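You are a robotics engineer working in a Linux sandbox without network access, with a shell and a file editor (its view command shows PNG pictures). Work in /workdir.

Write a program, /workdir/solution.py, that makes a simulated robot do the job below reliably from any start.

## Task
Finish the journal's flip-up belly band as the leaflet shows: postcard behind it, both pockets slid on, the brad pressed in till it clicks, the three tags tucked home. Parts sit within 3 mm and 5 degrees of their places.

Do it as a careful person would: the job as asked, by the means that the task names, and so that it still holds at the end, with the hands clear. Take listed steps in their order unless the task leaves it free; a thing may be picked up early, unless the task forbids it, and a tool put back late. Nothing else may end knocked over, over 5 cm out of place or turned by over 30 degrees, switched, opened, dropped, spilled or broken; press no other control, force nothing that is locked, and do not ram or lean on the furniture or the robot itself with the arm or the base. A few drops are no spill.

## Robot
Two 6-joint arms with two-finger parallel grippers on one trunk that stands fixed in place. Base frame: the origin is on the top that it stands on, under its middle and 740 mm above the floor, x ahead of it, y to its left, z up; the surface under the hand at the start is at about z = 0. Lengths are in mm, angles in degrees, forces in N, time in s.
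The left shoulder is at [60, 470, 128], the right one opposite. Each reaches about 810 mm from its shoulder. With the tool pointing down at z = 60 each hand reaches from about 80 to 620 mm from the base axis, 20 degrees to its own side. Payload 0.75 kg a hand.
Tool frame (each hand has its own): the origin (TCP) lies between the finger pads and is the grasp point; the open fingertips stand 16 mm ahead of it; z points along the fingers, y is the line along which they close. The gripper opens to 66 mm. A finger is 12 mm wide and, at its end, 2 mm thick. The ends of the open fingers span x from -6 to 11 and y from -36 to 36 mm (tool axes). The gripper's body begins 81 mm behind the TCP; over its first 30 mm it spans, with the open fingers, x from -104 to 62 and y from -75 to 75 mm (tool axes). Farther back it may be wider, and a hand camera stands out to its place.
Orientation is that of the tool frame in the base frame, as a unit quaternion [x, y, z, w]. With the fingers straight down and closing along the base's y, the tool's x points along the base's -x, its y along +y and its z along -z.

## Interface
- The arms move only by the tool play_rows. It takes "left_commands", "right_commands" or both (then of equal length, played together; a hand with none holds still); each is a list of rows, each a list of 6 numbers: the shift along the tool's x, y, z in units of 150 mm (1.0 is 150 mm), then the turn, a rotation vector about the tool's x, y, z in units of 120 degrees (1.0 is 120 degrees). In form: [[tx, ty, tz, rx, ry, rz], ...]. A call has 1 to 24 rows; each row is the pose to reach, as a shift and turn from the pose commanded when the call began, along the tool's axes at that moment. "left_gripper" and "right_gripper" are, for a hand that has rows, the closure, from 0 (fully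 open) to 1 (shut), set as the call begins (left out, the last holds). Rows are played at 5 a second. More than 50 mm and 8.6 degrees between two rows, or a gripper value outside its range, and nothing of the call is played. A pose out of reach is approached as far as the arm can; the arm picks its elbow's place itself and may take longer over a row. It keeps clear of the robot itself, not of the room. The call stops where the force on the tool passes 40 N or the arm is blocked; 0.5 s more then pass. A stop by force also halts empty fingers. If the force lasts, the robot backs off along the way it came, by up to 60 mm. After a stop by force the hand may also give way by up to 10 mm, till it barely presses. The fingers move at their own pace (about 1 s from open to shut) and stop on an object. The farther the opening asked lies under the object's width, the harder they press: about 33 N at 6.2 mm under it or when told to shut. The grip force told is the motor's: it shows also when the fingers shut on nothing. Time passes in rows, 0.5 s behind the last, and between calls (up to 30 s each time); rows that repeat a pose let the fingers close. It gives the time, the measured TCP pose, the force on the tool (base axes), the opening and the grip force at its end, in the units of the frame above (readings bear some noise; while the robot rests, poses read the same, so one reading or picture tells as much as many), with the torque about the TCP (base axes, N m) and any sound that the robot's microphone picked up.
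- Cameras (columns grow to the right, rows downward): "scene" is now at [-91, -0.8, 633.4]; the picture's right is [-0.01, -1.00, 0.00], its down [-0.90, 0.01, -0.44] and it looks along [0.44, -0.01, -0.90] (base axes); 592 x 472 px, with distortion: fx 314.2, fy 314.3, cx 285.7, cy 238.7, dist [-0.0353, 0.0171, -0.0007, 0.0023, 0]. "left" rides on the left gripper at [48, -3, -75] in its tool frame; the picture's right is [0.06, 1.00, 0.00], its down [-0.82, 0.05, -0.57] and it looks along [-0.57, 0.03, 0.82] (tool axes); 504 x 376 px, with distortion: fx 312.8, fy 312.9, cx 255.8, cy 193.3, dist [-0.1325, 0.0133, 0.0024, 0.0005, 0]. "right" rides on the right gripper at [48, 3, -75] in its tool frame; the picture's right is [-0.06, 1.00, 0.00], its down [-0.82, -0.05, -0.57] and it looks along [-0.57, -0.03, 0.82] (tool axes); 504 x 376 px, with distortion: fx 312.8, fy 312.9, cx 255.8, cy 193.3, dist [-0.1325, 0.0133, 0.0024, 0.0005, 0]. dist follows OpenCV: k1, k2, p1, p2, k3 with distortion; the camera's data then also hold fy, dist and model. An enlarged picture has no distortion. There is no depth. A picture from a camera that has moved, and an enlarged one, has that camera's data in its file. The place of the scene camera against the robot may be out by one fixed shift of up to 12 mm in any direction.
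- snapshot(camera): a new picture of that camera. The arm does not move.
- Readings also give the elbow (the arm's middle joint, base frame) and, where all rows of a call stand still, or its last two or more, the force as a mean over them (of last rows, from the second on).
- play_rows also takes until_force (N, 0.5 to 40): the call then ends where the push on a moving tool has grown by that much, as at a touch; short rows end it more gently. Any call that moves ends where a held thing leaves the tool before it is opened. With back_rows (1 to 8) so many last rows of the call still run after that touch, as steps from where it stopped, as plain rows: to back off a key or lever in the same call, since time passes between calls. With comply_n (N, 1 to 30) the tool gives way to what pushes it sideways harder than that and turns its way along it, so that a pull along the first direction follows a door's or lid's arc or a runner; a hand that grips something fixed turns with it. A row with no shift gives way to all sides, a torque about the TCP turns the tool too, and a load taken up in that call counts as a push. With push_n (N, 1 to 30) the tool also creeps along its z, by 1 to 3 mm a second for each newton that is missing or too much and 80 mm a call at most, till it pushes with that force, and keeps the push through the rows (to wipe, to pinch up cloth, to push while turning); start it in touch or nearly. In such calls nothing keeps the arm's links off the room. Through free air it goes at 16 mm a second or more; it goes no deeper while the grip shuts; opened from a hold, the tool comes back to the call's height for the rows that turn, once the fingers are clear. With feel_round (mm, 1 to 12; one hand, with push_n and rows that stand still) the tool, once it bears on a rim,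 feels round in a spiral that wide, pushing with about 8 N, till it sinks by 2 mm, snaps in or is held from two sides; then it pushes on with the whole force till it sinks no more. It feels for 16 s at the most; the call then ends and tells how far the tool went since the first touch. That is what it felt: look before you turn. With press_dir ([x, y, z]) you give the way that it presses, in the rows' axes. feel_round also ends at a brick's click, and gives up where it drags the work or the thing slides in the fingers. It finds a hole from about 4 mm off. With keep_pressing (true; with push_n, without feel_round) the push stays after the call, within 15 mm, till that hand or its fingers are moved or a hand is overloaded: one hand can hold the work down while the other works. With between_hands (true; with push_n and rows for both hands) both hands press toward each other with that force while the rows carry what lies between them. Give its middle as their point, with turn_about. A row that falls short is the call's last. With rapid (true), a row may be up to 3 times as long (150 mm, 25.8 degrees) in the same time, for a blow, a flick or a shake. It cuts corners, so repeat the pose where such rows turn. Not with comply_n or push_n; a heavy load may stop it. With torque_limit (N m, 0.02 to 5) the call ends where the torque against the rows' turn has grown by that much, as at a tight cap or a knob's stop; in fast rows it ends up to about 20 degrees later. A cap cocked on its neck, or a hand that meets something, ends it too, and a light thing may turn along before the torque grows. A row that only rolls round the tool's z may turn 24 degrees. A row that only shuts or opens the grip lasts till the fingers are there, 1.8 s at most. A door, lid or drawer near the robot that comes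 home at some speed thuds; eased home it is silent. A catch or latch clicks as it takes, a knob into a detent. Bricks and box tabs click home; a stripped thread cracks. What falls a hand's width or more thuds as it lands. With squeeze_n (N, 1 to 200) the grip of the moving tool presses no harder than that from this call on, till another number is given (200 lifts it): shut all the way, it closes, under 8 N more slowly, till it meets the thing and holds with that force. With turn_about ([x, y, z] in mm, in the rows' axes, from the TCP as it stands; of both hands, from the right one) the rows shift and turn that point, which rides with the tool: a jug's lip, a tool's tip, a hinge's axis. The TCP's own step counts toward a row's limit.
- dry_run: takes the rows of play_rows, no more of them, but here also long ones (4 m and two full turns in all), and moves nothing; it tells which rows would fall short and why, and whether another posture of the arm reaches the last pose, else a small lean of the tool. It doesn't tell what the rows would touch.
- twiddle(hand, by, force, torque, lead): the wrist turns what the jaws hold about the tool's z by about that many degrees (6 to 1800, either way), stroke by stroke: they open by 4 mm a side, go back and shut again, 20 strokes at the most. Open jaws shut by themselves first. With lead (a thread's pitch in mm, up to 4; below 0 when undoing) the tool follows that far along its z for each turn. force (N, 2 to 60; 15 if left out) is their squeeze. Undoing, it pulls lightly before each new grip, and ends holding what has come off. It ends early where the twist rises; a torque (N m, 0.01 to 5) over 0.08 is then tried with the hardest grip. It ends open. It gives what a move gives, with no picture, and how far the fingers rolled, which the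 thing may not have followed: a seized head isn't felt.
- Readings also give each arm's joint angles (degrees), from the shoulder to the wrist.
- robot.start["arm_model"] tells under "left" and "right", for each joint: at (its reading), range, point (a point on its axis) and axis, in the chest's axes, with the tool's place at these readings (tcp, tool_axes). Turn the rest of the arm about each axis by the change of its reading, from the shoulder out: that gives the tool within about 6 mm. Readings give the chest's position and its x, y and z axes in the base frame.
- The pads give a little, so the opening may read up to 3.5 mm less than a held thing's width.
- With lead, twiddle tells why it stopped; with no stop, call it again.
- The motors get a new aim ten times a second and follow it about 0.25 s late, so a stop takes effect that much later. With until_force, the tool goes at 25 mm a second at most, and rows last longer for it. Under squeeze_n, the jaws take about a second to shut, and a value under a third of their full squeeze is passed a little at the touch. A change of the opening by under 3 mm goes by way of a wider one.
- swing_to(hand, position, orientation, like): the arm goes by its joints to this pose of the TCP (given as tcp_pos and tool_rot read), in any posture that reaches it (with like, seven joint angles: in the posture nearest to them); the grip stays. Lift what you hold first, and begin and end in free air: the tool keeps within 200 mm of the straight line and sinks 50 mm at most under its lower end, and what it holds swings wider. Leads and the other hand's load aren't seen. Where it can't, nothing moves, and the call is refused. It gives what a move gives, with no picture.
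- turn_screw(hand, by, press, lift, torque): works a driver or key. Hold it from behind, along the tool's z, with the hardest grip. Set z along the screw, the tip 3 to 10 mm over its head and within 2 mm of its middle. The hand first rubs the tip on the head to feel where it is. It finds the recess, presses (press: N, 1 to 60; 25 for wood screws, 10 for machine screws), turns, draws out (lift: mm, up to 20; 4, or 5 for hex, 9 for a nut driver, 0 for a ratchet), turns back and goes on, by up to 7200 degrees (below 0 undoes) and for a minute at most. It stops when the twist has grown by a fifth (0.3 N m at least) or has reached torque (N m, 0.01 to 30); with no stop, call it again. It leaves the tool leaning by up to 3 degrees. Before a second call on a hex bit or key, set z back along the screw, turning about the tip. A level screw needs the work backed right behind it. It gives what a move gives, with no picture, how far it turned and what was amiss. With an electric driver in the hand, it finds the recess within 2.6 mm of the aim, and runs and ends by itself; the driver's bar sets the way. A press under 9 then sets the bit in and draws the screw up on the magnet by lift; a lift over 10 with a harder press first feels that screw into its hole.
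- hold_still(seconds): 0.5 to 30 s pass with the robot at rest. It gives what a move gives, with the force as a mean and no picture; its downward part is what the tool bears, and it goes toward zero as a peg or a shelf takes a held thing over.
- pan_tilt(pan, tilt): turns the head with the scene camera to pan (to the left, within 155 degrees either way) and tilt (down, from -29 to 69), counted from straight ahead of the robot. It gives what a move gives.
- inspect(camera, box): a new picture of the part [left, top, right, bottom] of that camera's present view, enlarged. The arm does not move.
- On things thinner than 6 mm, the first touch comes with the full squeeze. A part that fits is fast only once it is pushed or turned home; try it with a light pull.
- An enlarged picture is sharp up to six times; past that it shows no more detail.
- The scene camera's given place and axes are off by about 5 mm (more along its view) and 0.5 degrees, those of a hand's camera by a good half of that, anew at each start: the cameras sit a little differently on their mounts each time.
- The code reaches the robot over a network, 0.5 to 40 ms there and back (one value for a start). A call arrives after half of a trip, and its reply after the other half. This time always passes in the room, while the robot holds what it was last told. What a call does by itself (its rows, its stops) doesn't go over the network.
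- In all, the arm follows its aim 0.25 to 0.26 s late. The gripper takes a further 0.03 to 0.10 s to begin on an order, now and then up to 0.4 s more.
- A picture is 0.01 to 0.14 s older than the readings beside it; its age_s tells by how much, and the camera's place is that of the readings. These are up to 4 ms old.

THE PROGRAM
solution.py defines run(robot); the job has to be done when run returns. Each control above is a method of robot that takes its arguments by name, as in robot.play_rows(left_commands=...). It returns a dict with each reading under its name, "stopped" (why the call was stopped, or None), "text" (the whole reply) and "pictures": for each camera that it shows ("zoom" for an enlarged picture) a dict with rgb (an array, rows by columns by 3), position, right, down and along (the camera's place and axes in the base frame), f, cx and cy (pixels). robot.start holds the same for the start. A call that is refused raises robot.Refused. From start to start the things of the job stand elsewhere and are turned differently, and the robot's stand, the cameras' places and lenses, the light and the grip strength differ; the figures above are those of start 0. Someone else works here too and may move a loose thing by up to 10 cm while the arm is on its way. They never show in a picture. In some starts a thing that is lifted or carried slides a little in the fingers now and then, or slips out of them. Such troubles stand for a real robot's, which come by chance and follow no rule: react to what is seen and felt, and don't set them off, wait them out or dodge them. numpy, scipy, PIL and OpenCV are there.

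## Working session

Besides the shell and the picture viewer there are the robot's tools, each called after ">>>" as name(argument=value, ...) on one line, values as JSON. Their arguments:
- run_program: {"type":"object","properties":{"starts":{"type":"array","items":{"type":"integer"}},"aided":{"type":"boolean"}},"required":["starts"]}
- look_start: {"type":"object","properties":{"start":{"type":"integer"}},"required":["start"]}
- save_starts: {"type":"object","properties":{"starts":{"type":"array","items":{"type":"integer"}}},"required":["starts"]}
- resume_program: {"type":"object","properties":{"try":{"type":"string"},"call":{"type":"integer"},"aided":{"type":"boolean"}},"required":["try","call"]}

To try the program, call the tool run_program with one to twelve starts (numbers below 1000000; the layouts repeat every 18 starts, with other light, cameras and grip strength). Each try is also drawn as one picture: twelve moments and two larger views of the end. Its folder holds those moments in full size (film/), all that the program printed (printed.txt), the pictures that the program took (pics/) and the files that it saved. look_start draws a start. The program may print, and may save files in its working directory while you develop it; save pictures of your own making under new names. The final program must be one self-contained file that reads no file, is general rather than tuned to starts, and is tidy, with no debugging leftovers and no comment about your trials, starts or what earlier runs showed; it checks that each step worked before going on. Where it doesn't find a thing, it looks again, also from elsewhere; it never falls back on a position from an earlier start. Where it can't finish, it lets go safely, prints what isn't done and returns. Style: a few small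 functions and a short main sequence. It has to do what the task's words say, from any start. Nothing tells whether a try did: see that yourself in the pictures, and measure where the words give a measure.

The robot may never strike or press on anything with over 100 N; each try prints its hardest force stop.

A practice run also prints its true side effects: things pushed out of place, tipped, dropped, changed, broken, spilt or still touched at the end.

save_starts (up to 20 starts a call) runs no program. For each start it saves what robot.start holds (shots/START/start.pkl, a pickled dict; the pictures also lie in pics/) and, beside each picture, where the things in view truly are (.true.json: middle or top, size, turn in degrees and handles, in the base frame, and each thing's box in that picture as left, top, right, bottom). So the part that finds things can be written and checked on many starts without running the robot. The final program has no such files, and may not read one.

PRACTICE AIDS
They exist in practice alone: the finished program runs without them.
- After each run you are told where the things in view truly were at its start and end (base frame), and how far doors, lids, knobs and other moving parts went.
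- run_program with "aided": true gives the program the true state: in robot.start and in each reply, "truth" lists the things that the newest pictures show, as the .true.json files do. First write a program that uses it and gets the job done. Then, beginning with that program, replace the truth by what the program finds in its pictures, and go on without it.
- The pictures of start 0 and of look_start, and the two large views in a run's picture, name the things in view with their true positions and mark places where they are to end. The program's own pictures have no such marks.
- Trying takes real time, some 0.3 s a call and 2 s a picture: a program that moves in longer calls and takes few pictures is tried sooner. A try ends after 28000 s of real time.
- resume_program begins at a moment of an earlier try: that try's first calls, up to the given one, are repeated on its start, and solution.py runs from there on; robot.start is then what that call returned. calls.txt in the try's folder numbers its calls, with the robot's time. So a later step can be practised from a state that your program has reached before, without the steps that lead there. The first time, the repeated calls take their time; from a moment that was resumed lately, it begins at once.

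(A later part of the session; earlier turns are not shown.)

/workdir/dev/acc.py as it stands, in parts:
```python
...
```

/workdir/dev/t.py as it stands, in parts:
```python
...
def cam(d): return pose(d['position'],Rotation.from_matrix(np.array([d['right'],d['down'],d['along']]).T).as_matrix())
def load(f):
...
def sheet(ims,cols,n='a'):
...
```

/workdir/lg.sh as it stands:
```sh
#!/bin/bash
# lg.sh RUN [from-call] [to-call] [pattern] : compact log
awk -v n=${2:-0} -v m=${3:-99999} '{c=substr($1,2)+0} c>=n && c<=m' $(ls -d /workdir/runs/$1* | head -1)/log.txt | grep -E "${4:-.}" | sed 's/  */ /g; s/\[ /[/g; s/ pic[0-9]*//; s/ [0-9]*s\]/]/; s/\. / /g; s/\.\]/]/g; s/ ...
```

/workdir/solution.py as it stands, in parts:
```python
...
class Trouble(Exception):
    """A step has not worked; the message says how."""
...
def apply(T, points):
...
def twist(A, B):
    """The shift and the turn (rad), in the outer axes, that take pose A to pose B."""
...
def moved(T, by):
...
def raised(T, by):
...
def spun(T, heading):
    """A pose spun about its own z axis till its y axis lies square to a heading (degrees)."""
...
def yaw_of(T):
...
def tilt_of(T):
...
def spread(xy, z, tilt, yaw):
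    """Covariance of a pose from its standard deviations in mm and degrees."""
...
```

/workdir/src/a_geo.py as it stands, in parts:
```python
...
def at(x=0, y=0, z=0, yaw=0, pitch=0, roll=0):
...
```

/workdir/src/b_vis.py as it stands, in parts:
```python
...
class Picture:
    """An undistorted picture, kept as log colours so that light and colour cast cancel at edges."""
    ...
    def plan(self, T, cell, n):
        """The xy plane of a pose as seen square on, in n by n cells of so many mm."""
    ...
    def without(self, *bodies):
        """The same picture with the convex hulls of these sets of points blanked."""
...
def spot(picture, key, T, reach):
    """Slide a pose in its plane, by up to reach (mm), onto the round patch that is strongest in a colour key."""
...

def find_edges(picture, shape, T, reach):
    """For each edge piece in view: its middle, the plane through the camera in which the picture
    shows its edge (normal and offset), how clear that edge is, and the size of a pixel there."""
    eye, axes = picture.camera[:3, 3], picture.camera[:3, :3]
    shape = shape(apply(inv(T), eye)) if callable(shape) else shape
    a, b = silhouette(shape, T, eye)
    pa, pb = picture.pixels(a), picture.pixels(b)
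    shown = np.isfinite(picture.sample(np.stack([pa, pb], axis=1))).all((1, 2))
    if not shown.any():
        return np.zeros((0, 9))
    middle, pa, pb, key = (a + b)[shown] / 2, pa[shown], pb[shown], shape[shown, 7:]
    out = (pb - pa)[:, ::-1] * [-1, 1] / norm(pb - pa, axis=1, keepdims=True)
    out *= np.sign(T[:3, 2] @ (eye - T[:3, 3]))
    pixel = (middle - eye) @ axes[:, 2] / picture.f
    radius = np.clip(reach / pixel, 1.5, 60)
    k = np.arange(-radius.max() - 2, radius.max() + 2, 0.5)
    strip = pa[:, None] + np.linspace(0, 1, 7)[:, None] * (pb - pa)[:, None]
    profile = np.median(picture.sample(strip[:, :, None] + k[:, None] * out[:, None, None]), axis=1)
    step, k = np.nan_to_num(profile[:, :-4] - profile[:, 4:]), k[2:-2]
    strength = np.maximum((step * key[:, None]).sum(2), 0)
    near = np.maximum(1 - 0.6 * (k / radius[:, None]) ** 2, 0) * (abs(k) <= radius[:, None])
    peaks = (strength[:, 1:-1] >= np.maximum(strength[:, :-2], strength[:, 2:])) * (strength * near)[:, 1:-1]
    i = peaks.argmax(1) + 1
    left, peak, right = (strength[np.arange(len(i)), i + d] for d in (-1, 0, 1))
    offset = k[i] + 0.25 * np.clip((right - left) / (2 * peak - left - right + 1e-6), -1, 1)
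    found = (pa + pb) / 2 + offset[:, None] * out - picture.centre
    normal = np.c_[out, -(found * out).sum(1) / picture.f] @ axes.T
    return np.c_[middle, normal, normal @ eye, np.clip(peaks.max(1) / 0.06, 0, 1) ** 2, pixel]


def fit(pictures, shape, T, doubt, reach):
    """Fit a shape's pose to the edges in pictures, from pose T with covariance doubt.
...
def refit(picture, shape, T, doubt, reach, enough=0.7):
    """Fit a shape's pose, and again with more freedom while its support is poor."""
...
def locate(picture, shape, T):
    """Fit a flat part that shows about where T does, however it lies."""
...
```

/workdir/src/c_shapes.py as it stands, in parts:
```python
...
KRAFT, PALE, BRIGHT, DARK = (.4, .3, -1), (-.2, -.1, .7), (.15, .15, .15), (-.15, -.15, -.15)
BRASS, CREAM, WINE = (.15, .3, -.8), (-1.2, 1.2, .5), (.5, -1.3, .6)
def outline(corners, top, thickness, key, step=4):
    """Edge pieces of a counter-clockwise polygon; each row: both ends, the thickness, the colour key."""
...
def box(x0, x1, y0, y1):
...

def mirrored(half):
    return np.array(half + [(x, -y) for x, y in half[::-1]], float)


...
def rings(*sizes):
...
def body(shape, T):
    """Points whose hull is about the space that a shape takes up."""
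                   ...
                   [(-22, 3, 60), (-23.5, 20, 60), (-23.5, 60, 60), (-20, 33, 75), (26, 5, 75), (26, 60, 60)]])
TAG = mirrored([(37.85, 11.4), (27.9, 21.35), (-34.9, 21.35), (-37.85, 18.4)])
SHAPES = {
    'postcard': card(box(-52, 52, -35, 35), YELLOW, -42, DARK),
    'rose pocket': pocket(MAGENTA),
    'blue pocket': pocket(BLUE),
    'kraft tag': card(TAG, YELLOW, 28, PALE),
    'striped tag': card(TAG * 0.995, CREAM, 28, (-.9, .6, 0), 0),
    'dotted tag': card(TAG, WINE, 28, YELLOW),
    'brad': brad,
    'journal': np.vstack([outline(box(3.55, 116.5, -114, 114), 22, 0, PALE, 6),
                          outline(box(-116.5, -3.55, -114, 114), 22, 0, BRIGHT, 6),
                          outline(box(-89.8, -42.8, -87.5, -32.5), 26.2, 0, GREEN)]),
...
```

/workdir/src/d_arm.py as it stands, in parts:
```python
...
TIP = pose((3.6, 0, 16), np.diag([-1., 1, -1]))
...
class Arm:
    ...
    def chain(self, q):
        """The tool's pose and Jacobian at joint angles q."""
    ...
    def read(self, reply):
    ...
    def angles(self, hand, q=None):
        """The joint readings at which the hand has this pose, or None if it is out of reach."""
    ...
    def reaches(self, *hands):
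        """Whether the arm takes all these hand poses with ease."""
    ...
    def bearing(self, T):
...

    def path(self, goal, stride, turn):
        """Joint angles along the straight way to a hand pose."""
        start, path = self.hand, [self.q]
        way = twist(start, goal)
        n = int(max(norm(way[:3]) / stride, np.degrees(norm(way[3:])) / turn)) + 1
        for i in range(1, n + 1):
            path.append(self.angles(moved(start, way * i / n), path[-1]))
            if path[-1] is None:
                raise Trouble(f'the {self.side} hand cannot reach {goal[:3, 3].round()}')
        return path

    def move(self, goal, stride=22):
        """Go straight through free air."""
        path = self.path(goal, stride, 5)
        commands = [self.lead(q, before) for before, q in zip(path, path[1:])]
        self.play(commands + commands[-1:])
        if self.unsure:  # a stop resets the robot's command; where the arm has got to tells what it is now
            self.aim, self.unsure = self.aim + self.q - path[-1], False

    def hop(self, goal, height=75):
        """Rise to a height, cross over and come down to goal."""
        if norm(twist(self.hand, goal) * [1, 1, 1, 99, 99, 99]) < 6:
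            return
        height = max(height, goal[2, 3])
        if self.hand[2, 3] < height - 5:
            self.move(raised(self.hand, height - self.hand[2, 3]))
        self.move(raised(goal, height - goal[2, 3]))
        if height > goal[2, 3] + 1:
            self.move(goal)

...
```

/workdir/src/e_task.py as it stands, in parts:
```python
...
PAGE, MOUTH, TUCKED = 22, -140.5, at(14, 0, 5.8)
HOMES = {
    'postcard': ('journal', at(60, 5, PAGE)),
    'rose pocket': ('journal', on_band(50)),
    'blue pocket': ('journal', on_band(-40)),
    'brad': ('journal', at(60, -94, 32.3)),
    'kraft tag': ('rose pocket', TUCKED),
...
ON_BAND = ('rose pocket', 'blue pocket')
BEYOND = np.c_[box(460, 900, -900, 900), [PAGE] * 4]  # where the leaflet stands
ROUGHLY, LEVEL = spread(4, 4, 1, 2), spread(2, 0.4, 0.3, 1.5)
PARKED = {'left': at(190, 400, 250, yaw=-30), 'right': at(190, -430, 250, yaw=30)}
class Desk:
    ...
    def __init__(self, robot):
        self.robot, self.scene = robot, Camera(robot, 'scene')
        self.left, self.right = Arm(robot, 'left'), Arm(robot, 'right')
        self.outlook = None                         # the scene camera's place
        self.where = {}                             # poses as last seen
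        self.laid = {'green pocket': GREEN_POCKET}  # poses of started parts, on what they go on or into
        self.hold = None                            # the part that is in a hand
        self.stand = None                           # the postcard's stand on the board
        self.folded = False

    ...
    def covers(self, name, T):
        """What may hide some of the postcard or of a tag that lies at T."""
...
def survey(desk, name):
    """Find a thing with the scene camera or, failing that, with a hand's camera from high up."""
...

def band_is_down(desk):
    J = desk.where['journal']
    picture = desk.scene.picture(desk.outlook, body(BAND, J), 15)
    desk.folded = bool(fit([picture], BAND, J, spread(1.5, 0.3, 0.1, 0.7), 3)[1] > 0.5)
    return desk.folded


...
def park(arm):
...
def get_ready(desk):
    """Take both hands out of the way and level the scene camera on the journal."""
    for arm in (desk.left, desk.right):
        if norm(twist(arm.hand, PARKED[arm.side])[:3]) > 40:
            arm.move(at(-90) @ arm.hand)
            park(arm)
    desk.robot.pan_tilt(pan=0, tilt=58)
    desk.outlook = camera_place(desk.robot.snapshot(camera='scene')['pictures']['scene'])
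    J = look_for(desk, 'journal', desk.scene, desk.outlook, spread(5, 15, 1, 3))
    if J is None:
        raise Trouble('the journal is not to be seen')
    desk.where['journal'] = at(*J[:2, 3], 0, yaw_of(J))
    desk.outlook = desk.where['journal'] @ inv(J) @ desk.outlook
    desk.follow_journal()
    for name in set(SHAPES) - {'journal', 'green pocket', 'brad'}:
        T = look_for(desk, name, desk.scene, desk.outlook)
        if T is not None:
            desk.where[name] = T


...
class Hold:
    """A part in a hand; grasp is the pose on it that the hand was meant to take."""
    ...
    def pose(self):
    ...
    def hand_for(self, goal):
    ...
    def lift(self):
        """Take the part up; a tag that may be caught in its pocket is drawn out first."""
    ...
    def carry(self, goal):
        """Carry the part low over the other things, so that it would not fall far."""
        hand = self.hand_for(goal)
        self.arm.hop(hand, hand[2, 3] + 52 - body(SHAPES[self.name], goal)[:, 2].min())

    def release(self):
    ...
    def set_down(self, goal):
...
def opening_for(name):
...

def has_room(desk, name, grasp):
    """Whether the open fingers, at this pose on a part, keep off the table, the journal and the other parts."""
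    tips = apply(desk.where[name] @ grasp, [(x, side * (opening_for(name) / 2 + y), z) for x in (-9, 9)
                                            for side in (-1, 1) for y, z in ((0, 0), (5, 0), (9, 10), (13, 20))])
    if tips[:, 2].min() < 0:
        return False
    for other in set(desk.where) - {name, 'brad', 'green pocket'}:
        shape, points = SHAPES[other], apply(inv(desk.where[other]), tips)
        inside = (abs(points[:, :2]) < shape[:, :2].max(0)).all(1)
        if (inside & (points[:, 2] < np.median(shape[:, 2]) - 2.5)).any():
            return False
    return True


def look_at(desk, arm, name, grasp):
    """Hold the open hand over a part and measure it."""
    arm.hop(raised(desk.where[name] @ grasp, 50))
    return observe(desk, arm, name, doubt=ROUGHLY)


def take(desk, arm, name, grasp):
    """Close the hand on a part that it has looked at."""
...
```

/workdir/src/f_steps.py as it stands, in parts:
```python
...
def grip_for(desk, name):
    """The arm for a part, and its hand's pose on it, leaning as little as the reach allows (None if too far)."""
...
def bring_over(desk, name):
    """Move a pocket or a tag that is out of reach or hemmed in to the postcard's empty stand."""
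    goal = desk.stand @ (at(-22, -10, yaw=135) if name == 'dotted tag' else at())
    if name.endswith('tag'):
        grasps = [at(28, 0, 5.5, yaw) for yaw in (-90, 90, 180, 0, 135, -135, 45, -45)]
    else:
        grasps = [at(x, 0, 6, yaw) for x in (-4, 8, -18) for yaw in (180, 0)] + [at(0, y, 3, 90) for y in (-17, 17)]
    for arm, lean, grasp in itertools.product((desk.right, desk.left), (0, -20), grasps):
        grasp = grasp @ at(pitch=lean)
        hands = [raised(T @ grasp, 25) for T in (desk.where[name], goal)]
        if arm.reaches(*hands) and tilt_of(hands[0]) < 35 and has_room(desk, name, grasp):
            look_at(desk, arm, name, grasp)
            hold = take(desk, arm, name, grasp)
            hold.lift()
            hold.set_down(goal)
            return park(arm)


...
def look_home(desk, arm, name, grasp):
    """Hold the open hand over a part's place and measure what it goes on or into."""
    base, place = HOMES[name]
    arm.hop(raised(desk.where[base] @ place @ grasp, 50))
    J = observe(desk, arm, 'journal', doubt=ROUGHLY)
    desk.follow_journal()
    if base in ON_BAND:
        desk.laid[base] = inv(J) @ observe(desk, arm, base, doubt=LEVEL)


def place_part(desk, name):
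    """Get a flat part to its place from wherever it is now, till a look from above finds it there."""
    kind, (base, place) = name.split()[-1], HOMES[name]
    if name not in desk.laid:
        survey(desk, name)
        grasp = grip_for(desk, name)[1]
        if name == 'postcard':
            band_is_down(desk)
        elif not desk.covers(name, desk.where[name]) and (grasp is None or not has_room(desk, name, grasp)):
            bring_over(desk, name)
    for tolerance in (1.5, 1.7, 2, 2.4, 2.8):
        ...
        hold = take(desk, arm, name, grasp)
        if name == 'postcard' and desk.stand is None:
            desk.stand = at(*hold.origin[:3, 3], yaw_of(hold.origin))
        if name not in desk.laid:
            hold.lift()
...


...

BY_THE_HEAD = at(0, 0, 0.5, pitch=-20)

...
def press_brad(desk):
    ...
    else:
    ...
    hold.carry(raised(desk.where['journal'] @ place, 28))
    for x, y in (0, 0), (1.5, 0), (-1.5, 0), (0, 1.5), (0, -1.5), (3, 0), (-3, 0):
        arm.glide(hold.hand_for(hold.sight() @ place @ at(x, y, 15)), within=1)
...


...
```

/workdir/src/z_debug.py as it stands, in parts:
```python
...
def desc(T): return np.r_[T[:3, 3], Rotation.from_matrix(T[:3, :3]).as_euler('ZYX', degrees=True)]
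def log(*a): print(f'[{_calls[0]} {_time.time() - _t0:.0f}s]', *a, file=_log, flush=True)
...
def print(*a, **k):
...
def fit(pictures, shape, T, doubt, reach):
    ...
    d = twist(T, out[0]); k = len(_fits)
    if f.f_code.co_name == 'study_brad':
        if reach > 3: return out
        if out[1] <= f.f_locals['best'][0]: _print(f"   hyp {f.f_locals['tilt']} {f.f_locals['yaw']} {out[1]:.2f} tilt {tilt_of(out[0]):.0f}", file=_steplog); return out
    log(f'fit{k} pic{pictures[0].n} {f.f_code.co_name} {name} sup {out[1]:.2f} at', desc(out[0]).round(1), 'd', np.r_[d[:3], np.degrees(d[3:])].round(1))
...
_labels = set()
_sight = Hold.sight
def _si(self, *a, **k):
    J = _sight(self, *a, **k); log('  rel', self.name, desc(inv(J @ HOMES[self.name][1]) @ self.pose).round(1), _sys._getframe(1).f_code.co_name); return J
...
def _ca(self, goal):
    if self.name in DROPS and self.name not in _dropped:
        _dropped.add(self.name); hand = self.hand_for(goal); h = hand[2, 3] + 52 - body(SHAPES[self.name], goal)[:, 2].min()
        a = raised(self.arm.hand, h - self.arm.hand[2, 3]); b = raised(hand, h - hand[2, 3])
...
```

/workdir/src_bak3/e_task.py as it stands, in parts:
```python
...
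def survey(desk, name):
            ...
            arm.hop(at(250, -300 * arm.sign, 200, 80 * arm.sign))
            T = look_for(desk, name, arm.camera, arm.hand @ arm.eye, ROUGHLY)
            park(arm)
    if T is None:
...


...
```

```bash
cd /workdir; python dev/acc.py 041 | sed 's/; /;/g'; ./lg.sh 041_start9 500 700 'LOOK|true (open|rose|blue)' | cut -c1-70 | tr '\n' ';'
```

```text
041_start0 post 0.0,-3.9,z-0.4/0.2,-4.5;post -1.1,0.5,z-0.5/-0.8,0.4;rose -0.4,-0.7,z0.5/0.0,-0.4;blue 0.4,0.1,z-0.1/0.7,-0.3;post -1.3,0.2,z-0.7/-0.8,0.4;rose -0.4,-0.4,z0.3/0.0,-0.4;kraf 0.4,-1.0,z-0.1/1.3,-0.3;stri 0.4,-0.5,z-2.3/-0.2,0.5;dott 0.7,-0.5,z2.1/-0.3,0.9;post -3.3,0.6,z0.1/-2.0,1.2;post -0.8,-1.3,z-0.5/0.4,-0.4;kraf 0.2,-1.0,z-0.2/0.5,-1.4;kraf 0.6,0.6,z-0.3/2.3,-0.0;stri 0.3,-0.5,z-2.2/1.0,-0.3
041_start1 post -0.2,-0.4,z-0.5/-0.1,0.0;rose -0.3,-0.1,z0.5/0.1,0.1;blue -0.3,0.8,z-0.3/-0.3,0.0;post -0.4,-0.4,z-0.7/-0.1,0.0;rose -0.4,0.0,z0.4/0.1,0.1;kraf -0.0,-0.6,z-0.0/1.2,-0.7;stri -0.5,-0.7,z-0.6/-0.3,-0.7;dott -0.7,-0.3,z1.6/-0.7,0.5;post -1.3,-0.5,z-0.4/-1.1,0.0;kraf 0.2,-1.0,z-0.2/0.2,-0.7;stri 0.1,-0.4,z-1.4/-0.3,-0.7
041_start16 post -0.7,-1.3,z-0.5/-0.6,-0.6;rose 0.0,0.3,z0.5/-0.2,0.5;blue -0.3,0.9,z-0.2/0.7,-0.3;post -0.8,-1.3,z-0.7/-0.4,-1.5;post 0.0,-2.8,z-0.3/-0.2,-2.5;post -1.0,-0.8,z-0.5/-0.6,-0.6;rose -0.3,1.0,z0.4/-0.4,1.5
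041_start5 post -1.2,0.4,z-0.4/-0.1,0.4;rose 0.0,-4.2,z0.6/0.5,-4.0;rose -0.2,-0.1,z0.6/-0.1,-0.0;blue -0.4,0.4,z-0.2/0.0,-0.1;post -1.4,0.2,z-0.7/-0.3,1.4;rose -0.1,-0.0,z0.4/-0.1,-0.0;kraf -0.5,-0.8,z-0.4/1.0,0.4;stri -0.8,-0.7,z-1.2/-0.8,-0.0;dott 0.4,-0.2,z1.7/-0.1,-0.5;post -2.5,0.3,z-0.4/-1.2,0.2;post -2.7,-0.0,z-0.3/-1.2,0.2;post -3.1,-1.0,z0.3/-2.0,-0.9;post -1.0,-3.0,z-0.5/0.3,-2.6;post -1.6,-0.0,z-0.6/-0.2,0.4;kraf -0.7,-0.8,z-0.8/-1.3,0.6;kraf 0.5,0.2,z-0.6/-0.2,-0.2;stri -0.7,-0.6,z-1.9/-0.7,-0.2
041_start7 post -0.7,-1.5,z-0.4/-0.1,-1.8;post -0.2,0.2,z-0.3/0.8,0.3;rose -0.1,0.3,z0.8/-0.1,-0.6;blue -0.5,1.2,z0.3/0.7,0.1;post -0.3,0.2,z-0.4/0.9,-0.7;rose -0.1,0.2,z0.9/0.9,-0.5
041_start9 post -0.9,0.3,z-0.8/-0.2,0.3;rose -0.6,0.4,z0.8/-0.7,0.6;blue -0.6,0.8,z-0.5/-0.6,-1.1;post -0.9,0.3,z-0.7/-0.1,-0.7;rose -0.5,0.4,z0.8/-0.6,-0.4;kraf 0.2,0.6,z-0.5/-0.3,-1.7;stri -0.4,-0.7,z-0.6/-0.3,-2.3;dott 0.6,-0.2,z1.4/-2.0,-0.1;post -2.1,0.4,z-0.6/-1.2,0.2;post -0.1,-0.6,z-0.9/-0.1,-0.7;kraf 0.2,0.8,z-0.9/0.7,-1.5;stri -0.4,-0.5,z-1.6/-0.3,-2.3
[506] true blue pocket [199.0, 2.0, 30.0] -97.0 1 [24.0, 36.0];[519] true blue pocket [199.0, 1.0, 29.0] -97.0 0 [24.0, 34.0];[521] LOOK striped tag [-0.4 -0.7 -0.6 -0.2 -1.7 2.1];[610] true open journal [248.0, 54.0, 14.0] -97.0 0 [0.0, 28.0];[610] true rose pocket [289.0, -10.0, 29.0] -97.0 0 [24.0, 34.0];[610] true blue pocket [200.0, -1.0, 29.0] -97.0 0 [24.0, 34.0];[629] LOOK dotted tag [0.6 -0.2 1.4 -0.6 -2.2 1.2];[635] LOOK postcard [-2.1 0.4 -0.6 -0.2 -1 0 ];[653] true rose pocket [288.0, -12.0, 29.0] -97.0 1 [24.0, 35.0];[653] true blue pocket [199.0, -1.0, 29.0] -97.0 1 [24.0, 35.0];[660] true rose pocket [288.0, -12.0, 29.0] -97.0 0 [24.0, 34.0];[660] true blue pocket [199.0, -1.0, 29.0] -97.0 0 [24.0, 34.0];[661] LOOK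 postcard [-0.1 -0.6 -0.9 -0.1 -0.7 0.2];[669] LOOK kraft tag [0.2 0.8 -0.9 0.1 -2.2 1.2];[676] LOOK striped tag [-0.4 -0.5 -1.6 0.1 -2.7 2.9];
```

```bash
cd /workdir; ls runs/041_start16/pics | tail -12 | tr '\n' ' '; grep -n . runs/041_start16/calls.txt | sed -n '533,537p' | cut -c1-200; ls runs/041_start16/pics | grep -c png
```

```text
600_zoom.json 600_zoom.png 601_zoom.json 601_zoom.png 602_zoom.json 602_zoom.png 603_zoom.json 603_zoom.png 604_zoom.json 604_zoom.png 607_scene.json 607_scene.png 533:533 561.8 s inspect
534:534 561.9 s inspect
535:535 562.0 s inspect
536:536 562.0 s inspect
537:537 566.7 s play_rows
190
```

```bash
cd /workdir; cat > dev/b1.py <<'E'
exec(open('/workdir/dev/t.py').read()); import json,os
ims=[]
for run in ('041_start16','041_start7'):
    fs=sorted(glob.glob(f'runs/{run}/pics/*_zoom.json'))
    c=[f for f in fs if (j:=json.load(open(f))).get('f',j.get('fx'))<480 and j['position'][2]>500]; f=c[-1]; j=json.load(open(f)); j['rgb']=cv2.imread(f[:-4]+'png')[...,::-1]; print(f,j['f'],j['rgb'].shape)
    p=Picture(j,cam(j)); pl=p.plan(at(330,-50,22),1.5,480)
    ims.append(np.uint8(np.clip(np.exp(np.nan_to_num(pl))-12,0,255))[...,::-1])
    s=np.nan_to_num(pl@np.float32(BRASS),nan=-9); e=cv2.blur(cv2.erode(s,cv2.getStructuringElement(cv2.MORPH_ELLIPSE,(7,7))),(3,3))
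    o=cv2.morphologyEx(s,cv2.MORPH_OPEN,cv2.getStructuringElement(cv2.MORPH_ELLIPSE,(15,15)))
    g=lambda x,a,b: cv2.applyColorMap(np.uint8(np.clip((x-a)/(b-a),0,1)*255),cv2.COLORMAP_JET)
    ims+= [g(e,-2,-.6),g(e-o,0,.8)]
sheet(ims,3)
E
python dev/b1.py
```

```text
Traceback (most recent call last):
  File "/workdir/dev/b1.py", line 5, in <module>
    c=[f for f in fs if (j:=json.load(open(f))).get('f',j.get('fx'))<480 and j['position'][2]>500]; f=c[-1]; j=json.load(open(f)); j['rgb']=cv2.imread(f[:-4]+'png')[...,::-1]; print(f,j['f'],j['rgb'].shape)
                                                                                                      ~^^^^
IndexError: list index out of range
```

View /workdir/pics/a.png

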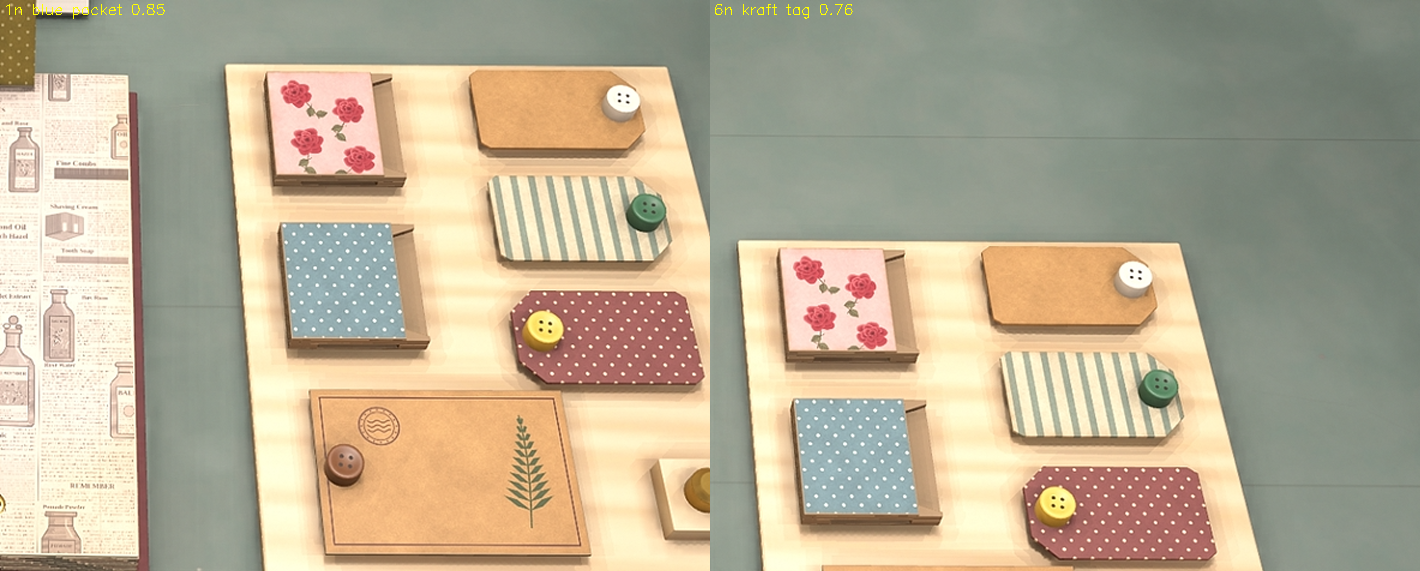

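```bash
cd /workdir; sed -i "s/<480 and/<800 and/" dev/b1.py; python dev/b1.py
```

```text
runs/041_start16/pics/604_zoom.json 497.8 (476, 592, 3)
runs/041_start7/pics/476_zoom.json 489.8 (476, 592, 3)
```

View /workdir/pics/a.png

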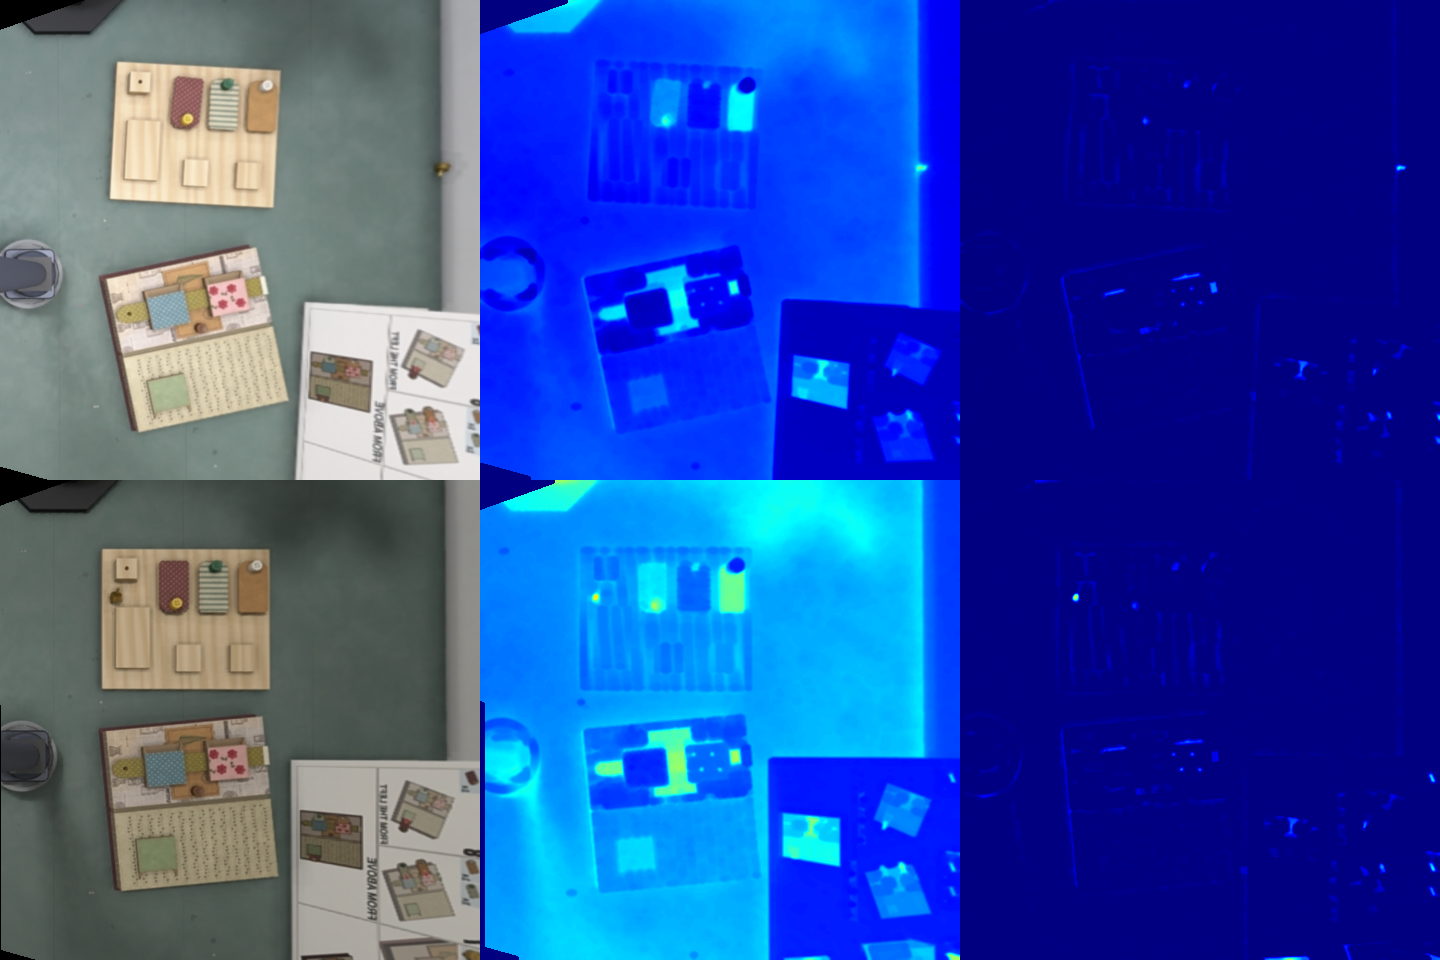

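```bash
cd /workdir; ls src; grep -n 'def locate\|def hand_over_brad\|def spot' src/*.py; cat dev/sub.py; sed -n '/^def look_for/,/^def study_brad/p' src/e_task.py
```

```text
a_geo.py
b_vis.py
c_shapes.py
d_arm.py
e_task.py
f_steps.py
x1.py
x2.py
z_debug.py
src/b_vis.py:97:def spot(picture, key, T, reach):
src/b_vis.py:176:def locate(picture, shape, T):
src/f_steps.py:188:def hand_over_brad(desk, T):
def sub(f,*pairs):
    f='/workdir/src/'+f; s=open(f).read()
    for a,b in pairs:
        assert a in s,(f,a); s=s.replace(a,b)
    open(f,'w').write(s)
def look_for(desk, name, camera, place, doubt=ROUGHLY):
    """Seek a thing about its last place, then on its own side, then all over the table; None if it isn't there."""
    shape, height, best = SHAPES[name], 0 if name == 'journal' else 15, (None, 0.55)
    areas = [(at(270, 70 if name == 'journal' else -200, height), 170, 180), (at(270, -20, height), 380, 180)]
    if name in desk.where:
        areas.insert(0, (at(*desk.where[name][:2, 3], height, yaw_of(desk.where[name])), 110, 24))
    for middle, reach, turn in areas:
        wide = camera.picture(place, middle[:3, 3], reach * 0.8 + norm(shape[:, :2], axis=1).max())
        T, _ = search(wide, shape, middle, reach, turn)
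        close = camera.picture(place, body(shape, T), 30).without(*desk.covers(name, T))
        found = refit(close, shape, T, doubt, 9) if name == 'journal' else locate(close, shape, T)
        best = max(best, found, key=lambda x: x[1])
        if best[1] > 0.68:
            break
    return best[0]


def survey(desk, name):
    """Find a thing with the scene camera or, failing that, with a hand's camera from high up."""
    T = look_for(desk, name, desk.scene, desk.outlook, spread(5, 0.5, 0.3, 3))
    for arm in (desk.right, desk.left):
        if T is None:
            arm.hop(at(250, -300 * arm.sign, 200, 80 * arm.sign))
            T = look_for(desk, name, arm.camera, arm.hand @ arm.eye)
            park(arm)
    if T is None:
        raise Trouble(f'the {name} is not to be seen')
    desk.where[name] = T
    return T


def observe(desk, arm, name, hiding=(), doubt=spread(2, 2, 1, 2), near=None, shape=None):
    """Measure a thing with a hand's camera, looking round about if it is not quite where it was."""
    shape, T, reach = SHAPES[name] if shape is None else shape, desk.where[name], 1.5 * doubt[0, 0] ** 0.5
    hiding = [*hiding, *desk.covers(name, T)]
    picture = arm.picture(body(shape, T) if near is None else near, 4 * reach).without(*hiding)
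    found, support = refit(picture, shape, T, doubt, reach, enough=0.6)
    is_loose = name not in ('journal', 'brad', *desk.laid)
    if support < (0.68 if is_loose else 0.5):
        picture = arm.picture(body(shape, T), 50).without(*hiding)
        T = spot(picture, BRASS, T, 25) if shape is brad else search(picture, shape, T, 50, 12)[0]
        T, better = locate(picture, shape, T) if is_loose else refit(picture, shape, T, 4 * doubt, 6)
        found, support = (T, better) if better > max(0.6, support + 0.08) else (found, support)
    if support < 0.4:
        raise Trouble(f'the {name} is not where it was')
    desk.where[name] = found
    return found


def study_brad(arm, T, buttons):
```

```bash
cd /workdir; cat > /tmp/e.py <<'E'
import sys,re; sys.path.insert(0,'dev'); from sub import sub
def between(f,a,b,new):
    f='/workdir/src/'+f; s=open(f).read(); i=s.index(a); j=s.index(b,i); open(f,'w').write(s[:i]+new+s[j:])
between('b_vis.py','def spot(','def find_edges','''def spot(picture, key, T, reach):
    """Slide a pose in its plane, by up to reach (mm), onto the small patch that stands out most in a colour key."""
    cells = int(reach / 1.5) + 5
    strength = picture.plan(T, 1.5, 2 * cells + 1) @ np.float32(key)
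    small, large = (cv2.getStructuringElement(cv2.MORPH_ELLIPSE, (n, n)) for n in (7, 15))
    patches = cv2.blur(cv2.erode(np.nan_to_num(strength, nan=-9), small), (3, 3))
    patches -= cv2.morphologyEx(np.nan_to_num(strength, nan=9), cv2.MORPH_OPEN, large)
    j, i = np.unravel_index(patches.argmax(), patches.shape)
    return T @ at((i - cells) * 1.5, (j - cells) * 1.5)


''')
sub('c_shapes.py',("    'brad': brad,\n","    'brad': brad,\n    'board': outline(box(-105, 105, -125, 125), 10, 0, BRIGHT, 8),\n"),
("TAG = mirrored","GRIPPER = mirrored3([(104, 22, 104), (116, 22, 127), (30, 75, 100), (-30, 75, 100), (-50, 8, 85), (-59, 8, 95)])\nTAG = mirrored".replace('mirrored3','mirrored')),
("np.array(half + [(x, -y) for x, y in half[::-1]], float)","np.array(half + [(x, -y, *z) for x, y, *z in half[::-1]], float)"))
between('d_arm.py','    def path(','    def move(','''    def path(self, goal, stride, turn, swing=None):
        """Joint angles along the straight way to a hand pose. Where the shortest turn is beyond the wrist,
        the hand turns as it would if each joint went evenly through its swing."""
        start, path = self.hand, [self.q]
        way = twist(start, goal)
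        n = int(max(norm(way[:3]) / stride, np.degrees(norm(way[3:] if swing is None else 1.2 * swing)) / turn)) + 1
        for i in range(1, n + 1):
            hand = moved(start, way * i / n)
            if swing is not None:
                hand[:3, :3] = (self.chain(self.q + self.offset + swing * i / n)[0] @ TIP)[:3, :3]
            path.append(self.angles(hand, path[-1]))
            if swing is None and (path[-1] is None or path[-1][4] < 0.1):
                end = self.angles(goal)
                if end is not None and end[4] > 0.1:
                    return self.path(goal, stride, turn, end - self.q)
            if path[-1] is None:
                raise Trouble(f'the {self.side} hand cannot reach {goal[:3, 3].round()}')
        return path

''')
sub('d_arm.py',("def hop(self, goal, height=75):","def hop(self, goal, height=75, stride=22):"),
("        self.move(raised(goal, height - goal[2, 3]))\n","        self.move(raised(goal, height - goal[2, 3]), stride)\n"))
sub('e_task.py',
("BEYOND = np.c_[box(460, 900, -900, 900), [PAGE] * 4]  # where the leaflet stands\n",""),
("        self.stand = None                           # the postcard's stand on the board\n",""),
("    shape, height, best = SHAPES[name], 0 if name == 'journal' else 15, (None, 0.55)\n","    shape, height, best = SHAPES[name], 15 if name in HOMES else 0, (None, 0.55)\n"),
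("found = refit(close, shape, T, doubt, 9) if name == 'journal' else locate(close, shape, T)","found = locate(close, shape, T) if name in HOMES else refit(close, shape, T, doubt, 9)"),
("def look_for(desk, name, camera, place, doubt=ROUGHLY):","def look_for(desk, name, camera, place, doubt=spread(5, 0.5, 0.3, 3)):"),
("desk.outlook, spread(5, 0.5, 0.3, 3))\n    for arm","desk.outlook)\n    for arm"),
("arm.hand @ arm.eye)\n            park","arm.hand @ arm.eye, ROUGHLY)\n            park"),
('''        """Carry the part low over the other things, so that it would not fall far."""
        hand = self.hand_for(goal)
        self.arm.hop(hand, hand[2, 3] + 52 - body(SHAPES[self.name], goal)[:, 2].min())
''','''        """Carry the part just over what lies on its way, so that it would neither fall nor roll far."""
        points, hand = body(SHAPES[self.name], goal), self.hand_for(goal)
        others = np.vstack([body(SHAPES[name], T) for name, T in self.desk.where.items() if name != self.name])
        gaps = norm(others[:, None, :2] - np.linspace(self.pose[:2, 3], goal[:2, 3], 40), axis=2).min(1)
        top = others[gaps < norm(points - goal[:3, 3], axis=1).max() + 10, 2].max(initial=31)
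        self.arm.hop(hand, hand[2, 3] + top + 9 - points[:, 2].min(), 8 if self.name == 'brad' else 18)
'''),
("    arm.hop(raised(desk.where[name] @ grasp, 50))\n","    arm.hop(desk.where[name] @ grasp @ at(z=50))\n"))
between('e_task.py','def has_room(','    if tips[:, 2].min() < 0','''def has_room(desk, name, hand):
    """Whether the fingers, open for a part, keep off the table and the other things."""
    profile = (6.5, 0, 0), (6.5, 4, 0), (10, 8, 10), (13, 13, 20)
    tips = apply(hand, mirrored([(side * x, opening_for(name) / 2 + y, z) for x, y, z in profile for side in (-1, 1)]))
''')
between('e_task.py','def study_brad(','def band_is_down','''def is_clear(hand):
    """Whether the gripper's body is above all that lies on the table and, at its far end, short of the wall."""
    corners = apply(hand, GRIPPER)
    return corners[:, 2].min() > 36 and corners[:, 0].max() < max(hand[0, 3] + 5, 500)


def fit_brad(views):
    """The brad's pose, however it lies, and its support, from pictures and the spot where it shows in each."""
    best = None, 0
    for tilt, yaw in [(0, 0), (180, 0)] + [(tilt, yaw) for tilt in (90, 135) for yaw in range(0, 360, 45)]:
        pictures = []
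        for picture, middle in views:
            T, _ = fit([picture], brad, at(*middle, yaw, tilt), spread(8, 8, 8, 8), 6)
            pictures.append(copy.copy(picture))
            pictures[-1].camera = pose(-T[:3, 3]) @ picture.camera
        turned, support = fit(pictures, brad, at(yaw=yaw, pitch=tilt), spread(2, 2, 15, 15), 2)
        best = max(best, (pose(T[:3, 3]) @ turned, support + 0.08 * (tilt == 0)), key=lambda x: x[1])
    return best


def study_brad(desk, T, buttons):
    """Fit the brad to two low views of a spot, from the hand on that side."""
    arm, views = desk.right if T[1, 3] < 70 else desk.left, []
    hands = [at(*T[:2, 3], 55, arm.bearing(T) + turn) @ at(-35, pitch=lean)
             for lean in (-35, -50) for turn in range(-60, 61, 15)]
    hands = [hand for hand in hands if is_clear(hand) and arm.reaches(hand)]
    for side in (min, max) if hands else ():
        with contextlib.suppress(Trouble):
            arm.hop(side(hands, key=lambda hand: round(yaw_of(hand))))
        T = spot(arm.picture(T[:3, 3], 45).without(*buttons), BRASS, T, 22)
        views.append((arm.picture(T[:3, 3], 22).without(*buttons), T[:3, 3]))
    return fit_brad(views) if views else (None, 0)


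def find_brad(desk):
    """Try the brass-coloured spots in turn; one that is shaped like the brad is studied from close by."""
    for name in ('board', 'dotted tag'):
        survey(desk, name)
    buttons = [body(SHAPES[name][-20:], T) for name, T in desk.where.items() if name.endswith(('card', 'tag'))]
    table, spots = at(300, -50, 20), []
    picture = desk.scene.picture(desk.outlook, table[:3, 3], 330).without(*buttons)
    for _ in range(12):
        T = spot(picture, BRASS, table, 370)
        picture = picture.without(apply(T, rings((14, 0))))
        close = desk.scene.picture(desk.outlook, T[:3, 3], 30).without(*buttons)
        spots.append((T, fit_brad([(close, spot(close, BRASS, T, 6)[:3, 3])])[1]))
        if spots[-1][1] > 0.75:
            break
    for T, _ in sorted(spots, key=lambda x: -x[1])[:3]:
        found, support = study_brad(desk, T, buttons)
        if support > 0.55:
            return found
    raise Trouble('the brad is not to be seen')


def free_stand(desk):
    """The postcard's stand, at the board's near end."""
    return min((desk.where['board'] @ at(yaw=yaw) @ at(-30, -82, 15) for yaw in (0, 180)), key=lambda T: T[0, 3])


''')
sub('f_steps.py',
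("    goal = desk.stand @ (at(-22","    survey(desk, 'board')\n    goal = free_stand(desk) @ (at(-22"),
("has_room(desk, name, grasp):\n            look_at","has_room(desk, name, desk.where[name] @ grasp):\n            look_at"),
("        elif not desk.covers(name, desk.where[name]) and (grasp is None or not has_room(desk, name, grasp)):","        elif not desk.covers(name, T) and (grasp is None or not has_room(desk, name, T @ grasp)):"),
("        survey(desk, name)\n        grasp = grip_for(desk, name)[1]","        T = survey(desk, name)\n        grasp = grip_for(desk, name)[1]"),
("        if name == 'postcard' and desk.stand is None:\n            desk.stand = at(*hold.origin[:3, 3], yaw_of(hold.origin))\n",""),
("    arm.hop(raised(desk.where[base] @ place @ grasp, 50))\n","    arm.hop(desk.where[base] @ place @ grasp @ at(z=50))\n"))
between('f_steps.py','BY_THE_HEAD =','    for x, y in (0, 0), (1.5, 0)','''def ways_to_take(desk, T):
    """Each way to take the brad at T: the arm, the brad's pose spun to suit, and the hand's pose on it.
    The fingers close across its head or, if it lies on its side, also from end to end."""
    headward = yaw_of(T @ at(pitch=-90))
    headings = (45, 0, 90, -45, 135, -90) if abs(T[2, 2]) > 0.9 else (headward, headward + 180)
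    ways = []
    for lean, heading in itertools.product((-20, 0, 20, -35, 32, -45, -50, 38), headings):
        B = spun(T, heading)
        slant = np.radians(lean) - np.arctan2(*(at(yaw=-heading) @ B)[[0, 2], 2])
        ways.append((B, at(-2 * np.sin(slant), 0, 0.6, pitch=np.degrees(slant))))
    for lean, yaw in itertools.product((0, -20, 20, -35), (90, -90)) if abs(T[2, 2]) < 0.2 else ():
        ways.append((spun(T, headward), at(2, 0, -3.5, pitch=-90) @ at(yaw=yaw, pitch=lean)))
    ways = [(arm, B, grasp) for arm in (desk.right, desk.left) for B, grasp in ways
            if is_clear(B @ grasp) and arm.reaches(B @ grasp, B @ grasp @ at(z=50))]
    return [(arm, B, grasp) for arm, B, grasp in ways if has_room(desk, 'brad', B @ grasp)] or ways


def plan_for_brad(desk, T):
    """A way to take the brad, and its goal: the band's hole if the hand can right it in one go,
    or else the postcard's stand, where it is to lie as near to its side as the hand can turn it."""
    ways = ways_to_take(desk, T)
    for tilt in (0, 90, -90, 100, -100, 135, -135, 180):
        rest = raised(free_stand(desk), -body(brad, at(pitch=tilt))[:, 2].min())
        place = rest if tilt else desk.where['journal'] @ HOMES['brad'][1]
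        for (arm, B, grasp), turn in itertools.product(ways, (45, -45, 0, 90, -90, 135)):
            goal = place @ at(yaw=90 + arm.sign * turn, pitch=tilt)
            if is_clear(goal @ grasp) and arm.reaches(goal @ grasp, raised(goal @ grasp, 30)):
                return arm, B, grasp, goal
    raise Trouble('the brad is out of reach')


def pick_up_brad(desk):
    """Take the brad so that it can go into the band's hole; returns the hold and its pose there."""
    for _ in range(4):
        arm, desk.where['brad'], grasp, goal = plan_for_brad(desk, find_brad(desk))
        park(desk.left if arm is desk.right else desk.right)
        look_at(desk, arm, 'brad', grasp)
        hold = take(desk, arm, 'brad', grasp)
        hold.lift()
        if tilt_of(goal) < 45:
            return hold, goal
        hold.set_down(goal)
        park(arm)
    raise Trouble('the brad cannot be turned upright')


def press_brad(desk):
    """Take the brad by its head, find the band's hole with its pin and press till it clicks."""
    hold, goal = pick_up_brad(desk)
    arm, place = hold.arm, inv(desk.where['journal']) @ goal
    hold.carry(raised(goal, 22))
''')
sub('z_debug.py',("""    if f.f_code.co_name == 'study_brad':
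        if reach > 3: return out
        if out[1] <= f.f_locals['best'][0]:""","""    if f.f_code.co_name == 'fit_brad':
        if reach > 3: return out
        if out[1] <= max(f.f_locals['best'][1], 0.55):"""),
("_sight = Hold.sight\n","""_fb = fit_brad
def fit_brad(views):
    T, s = _fb(views); log(f'BRAD {len(views)} sup {s:.2f}', views[-1][1].round() if T is None else (T[:3, 3].round(1), round(tilt_of(T)), round(yaw_of(T @ at(pitch=-90))))); return T, s
_pfb = plan_for_brad
def plan_for_brad(desk, T):
    r = _pfb(desk, T); log('PLAN', r[0].side, 'take', desc(r[1] @ r[2]).round(), 'put', desc(r[3] @ r[2]).round(), 'tilt', round(tilt_of(r[3]))); return r
_sight = Hold.sight
"""),
("h = hand[2, 3] + 52 - body","h = hand[2, 3] + 42 - body"))
E
python /tmp/e.py && cat > src/x1.py <<'E'
def go_on(desk):
    survey(desk, 'board'); rest(desk, 'brad')
E
./resume.sh 041_start7 rose2 x1.py && python -m pyflakes solution.py 2>/dev/null | head
```

```text
041_start7 call 343
```

>>> resume_program(try="041_start7", call=343, aided=true)

```text
start 7: the program ran to its end; ended at 633 s after 200 calls; force stops 7, the hardest at 53 N; side effects: none; picture: runs/043_start7/film.png
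truly, at the start (base frame, mm): open journal middle [223.0, 71.0, 14.0], turned -95.0 degrees; fern postcard middle [168.0, -175.0, 20.0], turned -90.0 degrees; rose pocket middle [330.0, -145.0, 20.0], turned -90.0 degrees; blue pocket middle [250.0, -145.0, 20.0], turned -90.0 degrees; kraft button tag middle [344.0, -250.0, 20.0], turned -90.0 degrees; striped button tag middle [286.0, -250.0, 20.0], turned -90.0 degrees; dotted button tag middle [228.0, -250.0, 20.0], turned -90.0 degrees; brass brad middle [142.0, -238.0, 19.0], turned 175.0 degrees; belly band middle [335.0, 1.0, 132.0], turned to 97.0 degrees (shut 0.0, open 150.0); ephemera board middle [250.0, -205.0, 10.0], turned -90.0 degrees; belly band leaflet middle [504.0, 215.0, 133.0], turned -90.0 degrees
truly, at the end (base frame, mm): open journal middle [251.0, 69.0, 14.0], turned -96.0 degrees; fern postcard middle [251.0, 10.0, 27.0], turned -95.0 degrees; rose pocket middle [294.0, 4.0, 29.0], turned -95.0 degrees; blue pocket middle [206.0, 12.0, 29.0], turned -96.0 degrees; kraft button tag middle [344.0, -250.0, 20.0], turned -90.0 degrees; striped button tag middle [286.0, -250.0, 20.0], turned -90.0 degrees; dotted button tag middle [228.0, -250.0, 20.0], turned -90.0 degrees; brass brad middle [162.0, -177.0, 23.0], turned 135.0 degrees; belly band leaflet middle [554.0, 174.0, 133.0], turned -90.0 degrees; belly band middle [244.0, 9.0, 28.0], turned to -0.0 degrees (shut 0.0, open 150.0); pink toddler t-shirt middle [288.0, 556.0, 23.0]; ephemera board middle [250.0, -205.0, 10.0], turned -90.0 degrees
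truly, parts that move: belly band turns from 0 (shut) to 150 (open) degrees: 97 at the start, -0 to 98.6 on the way, -0 at the end
the brad is not to be seen
the left arm was stopped (stopped in row 3 (left hand): the force on t
the brad is out of reach
the brad is not to be seen
the brad is not to be seen
the brad is not to be seen
END fern -1.3,1.2,0,1; rose 0.1,-0.4,0,1; blue 1.4,1.2,0,0; brass -; kraft -; striped -; dotted - calls 527
```

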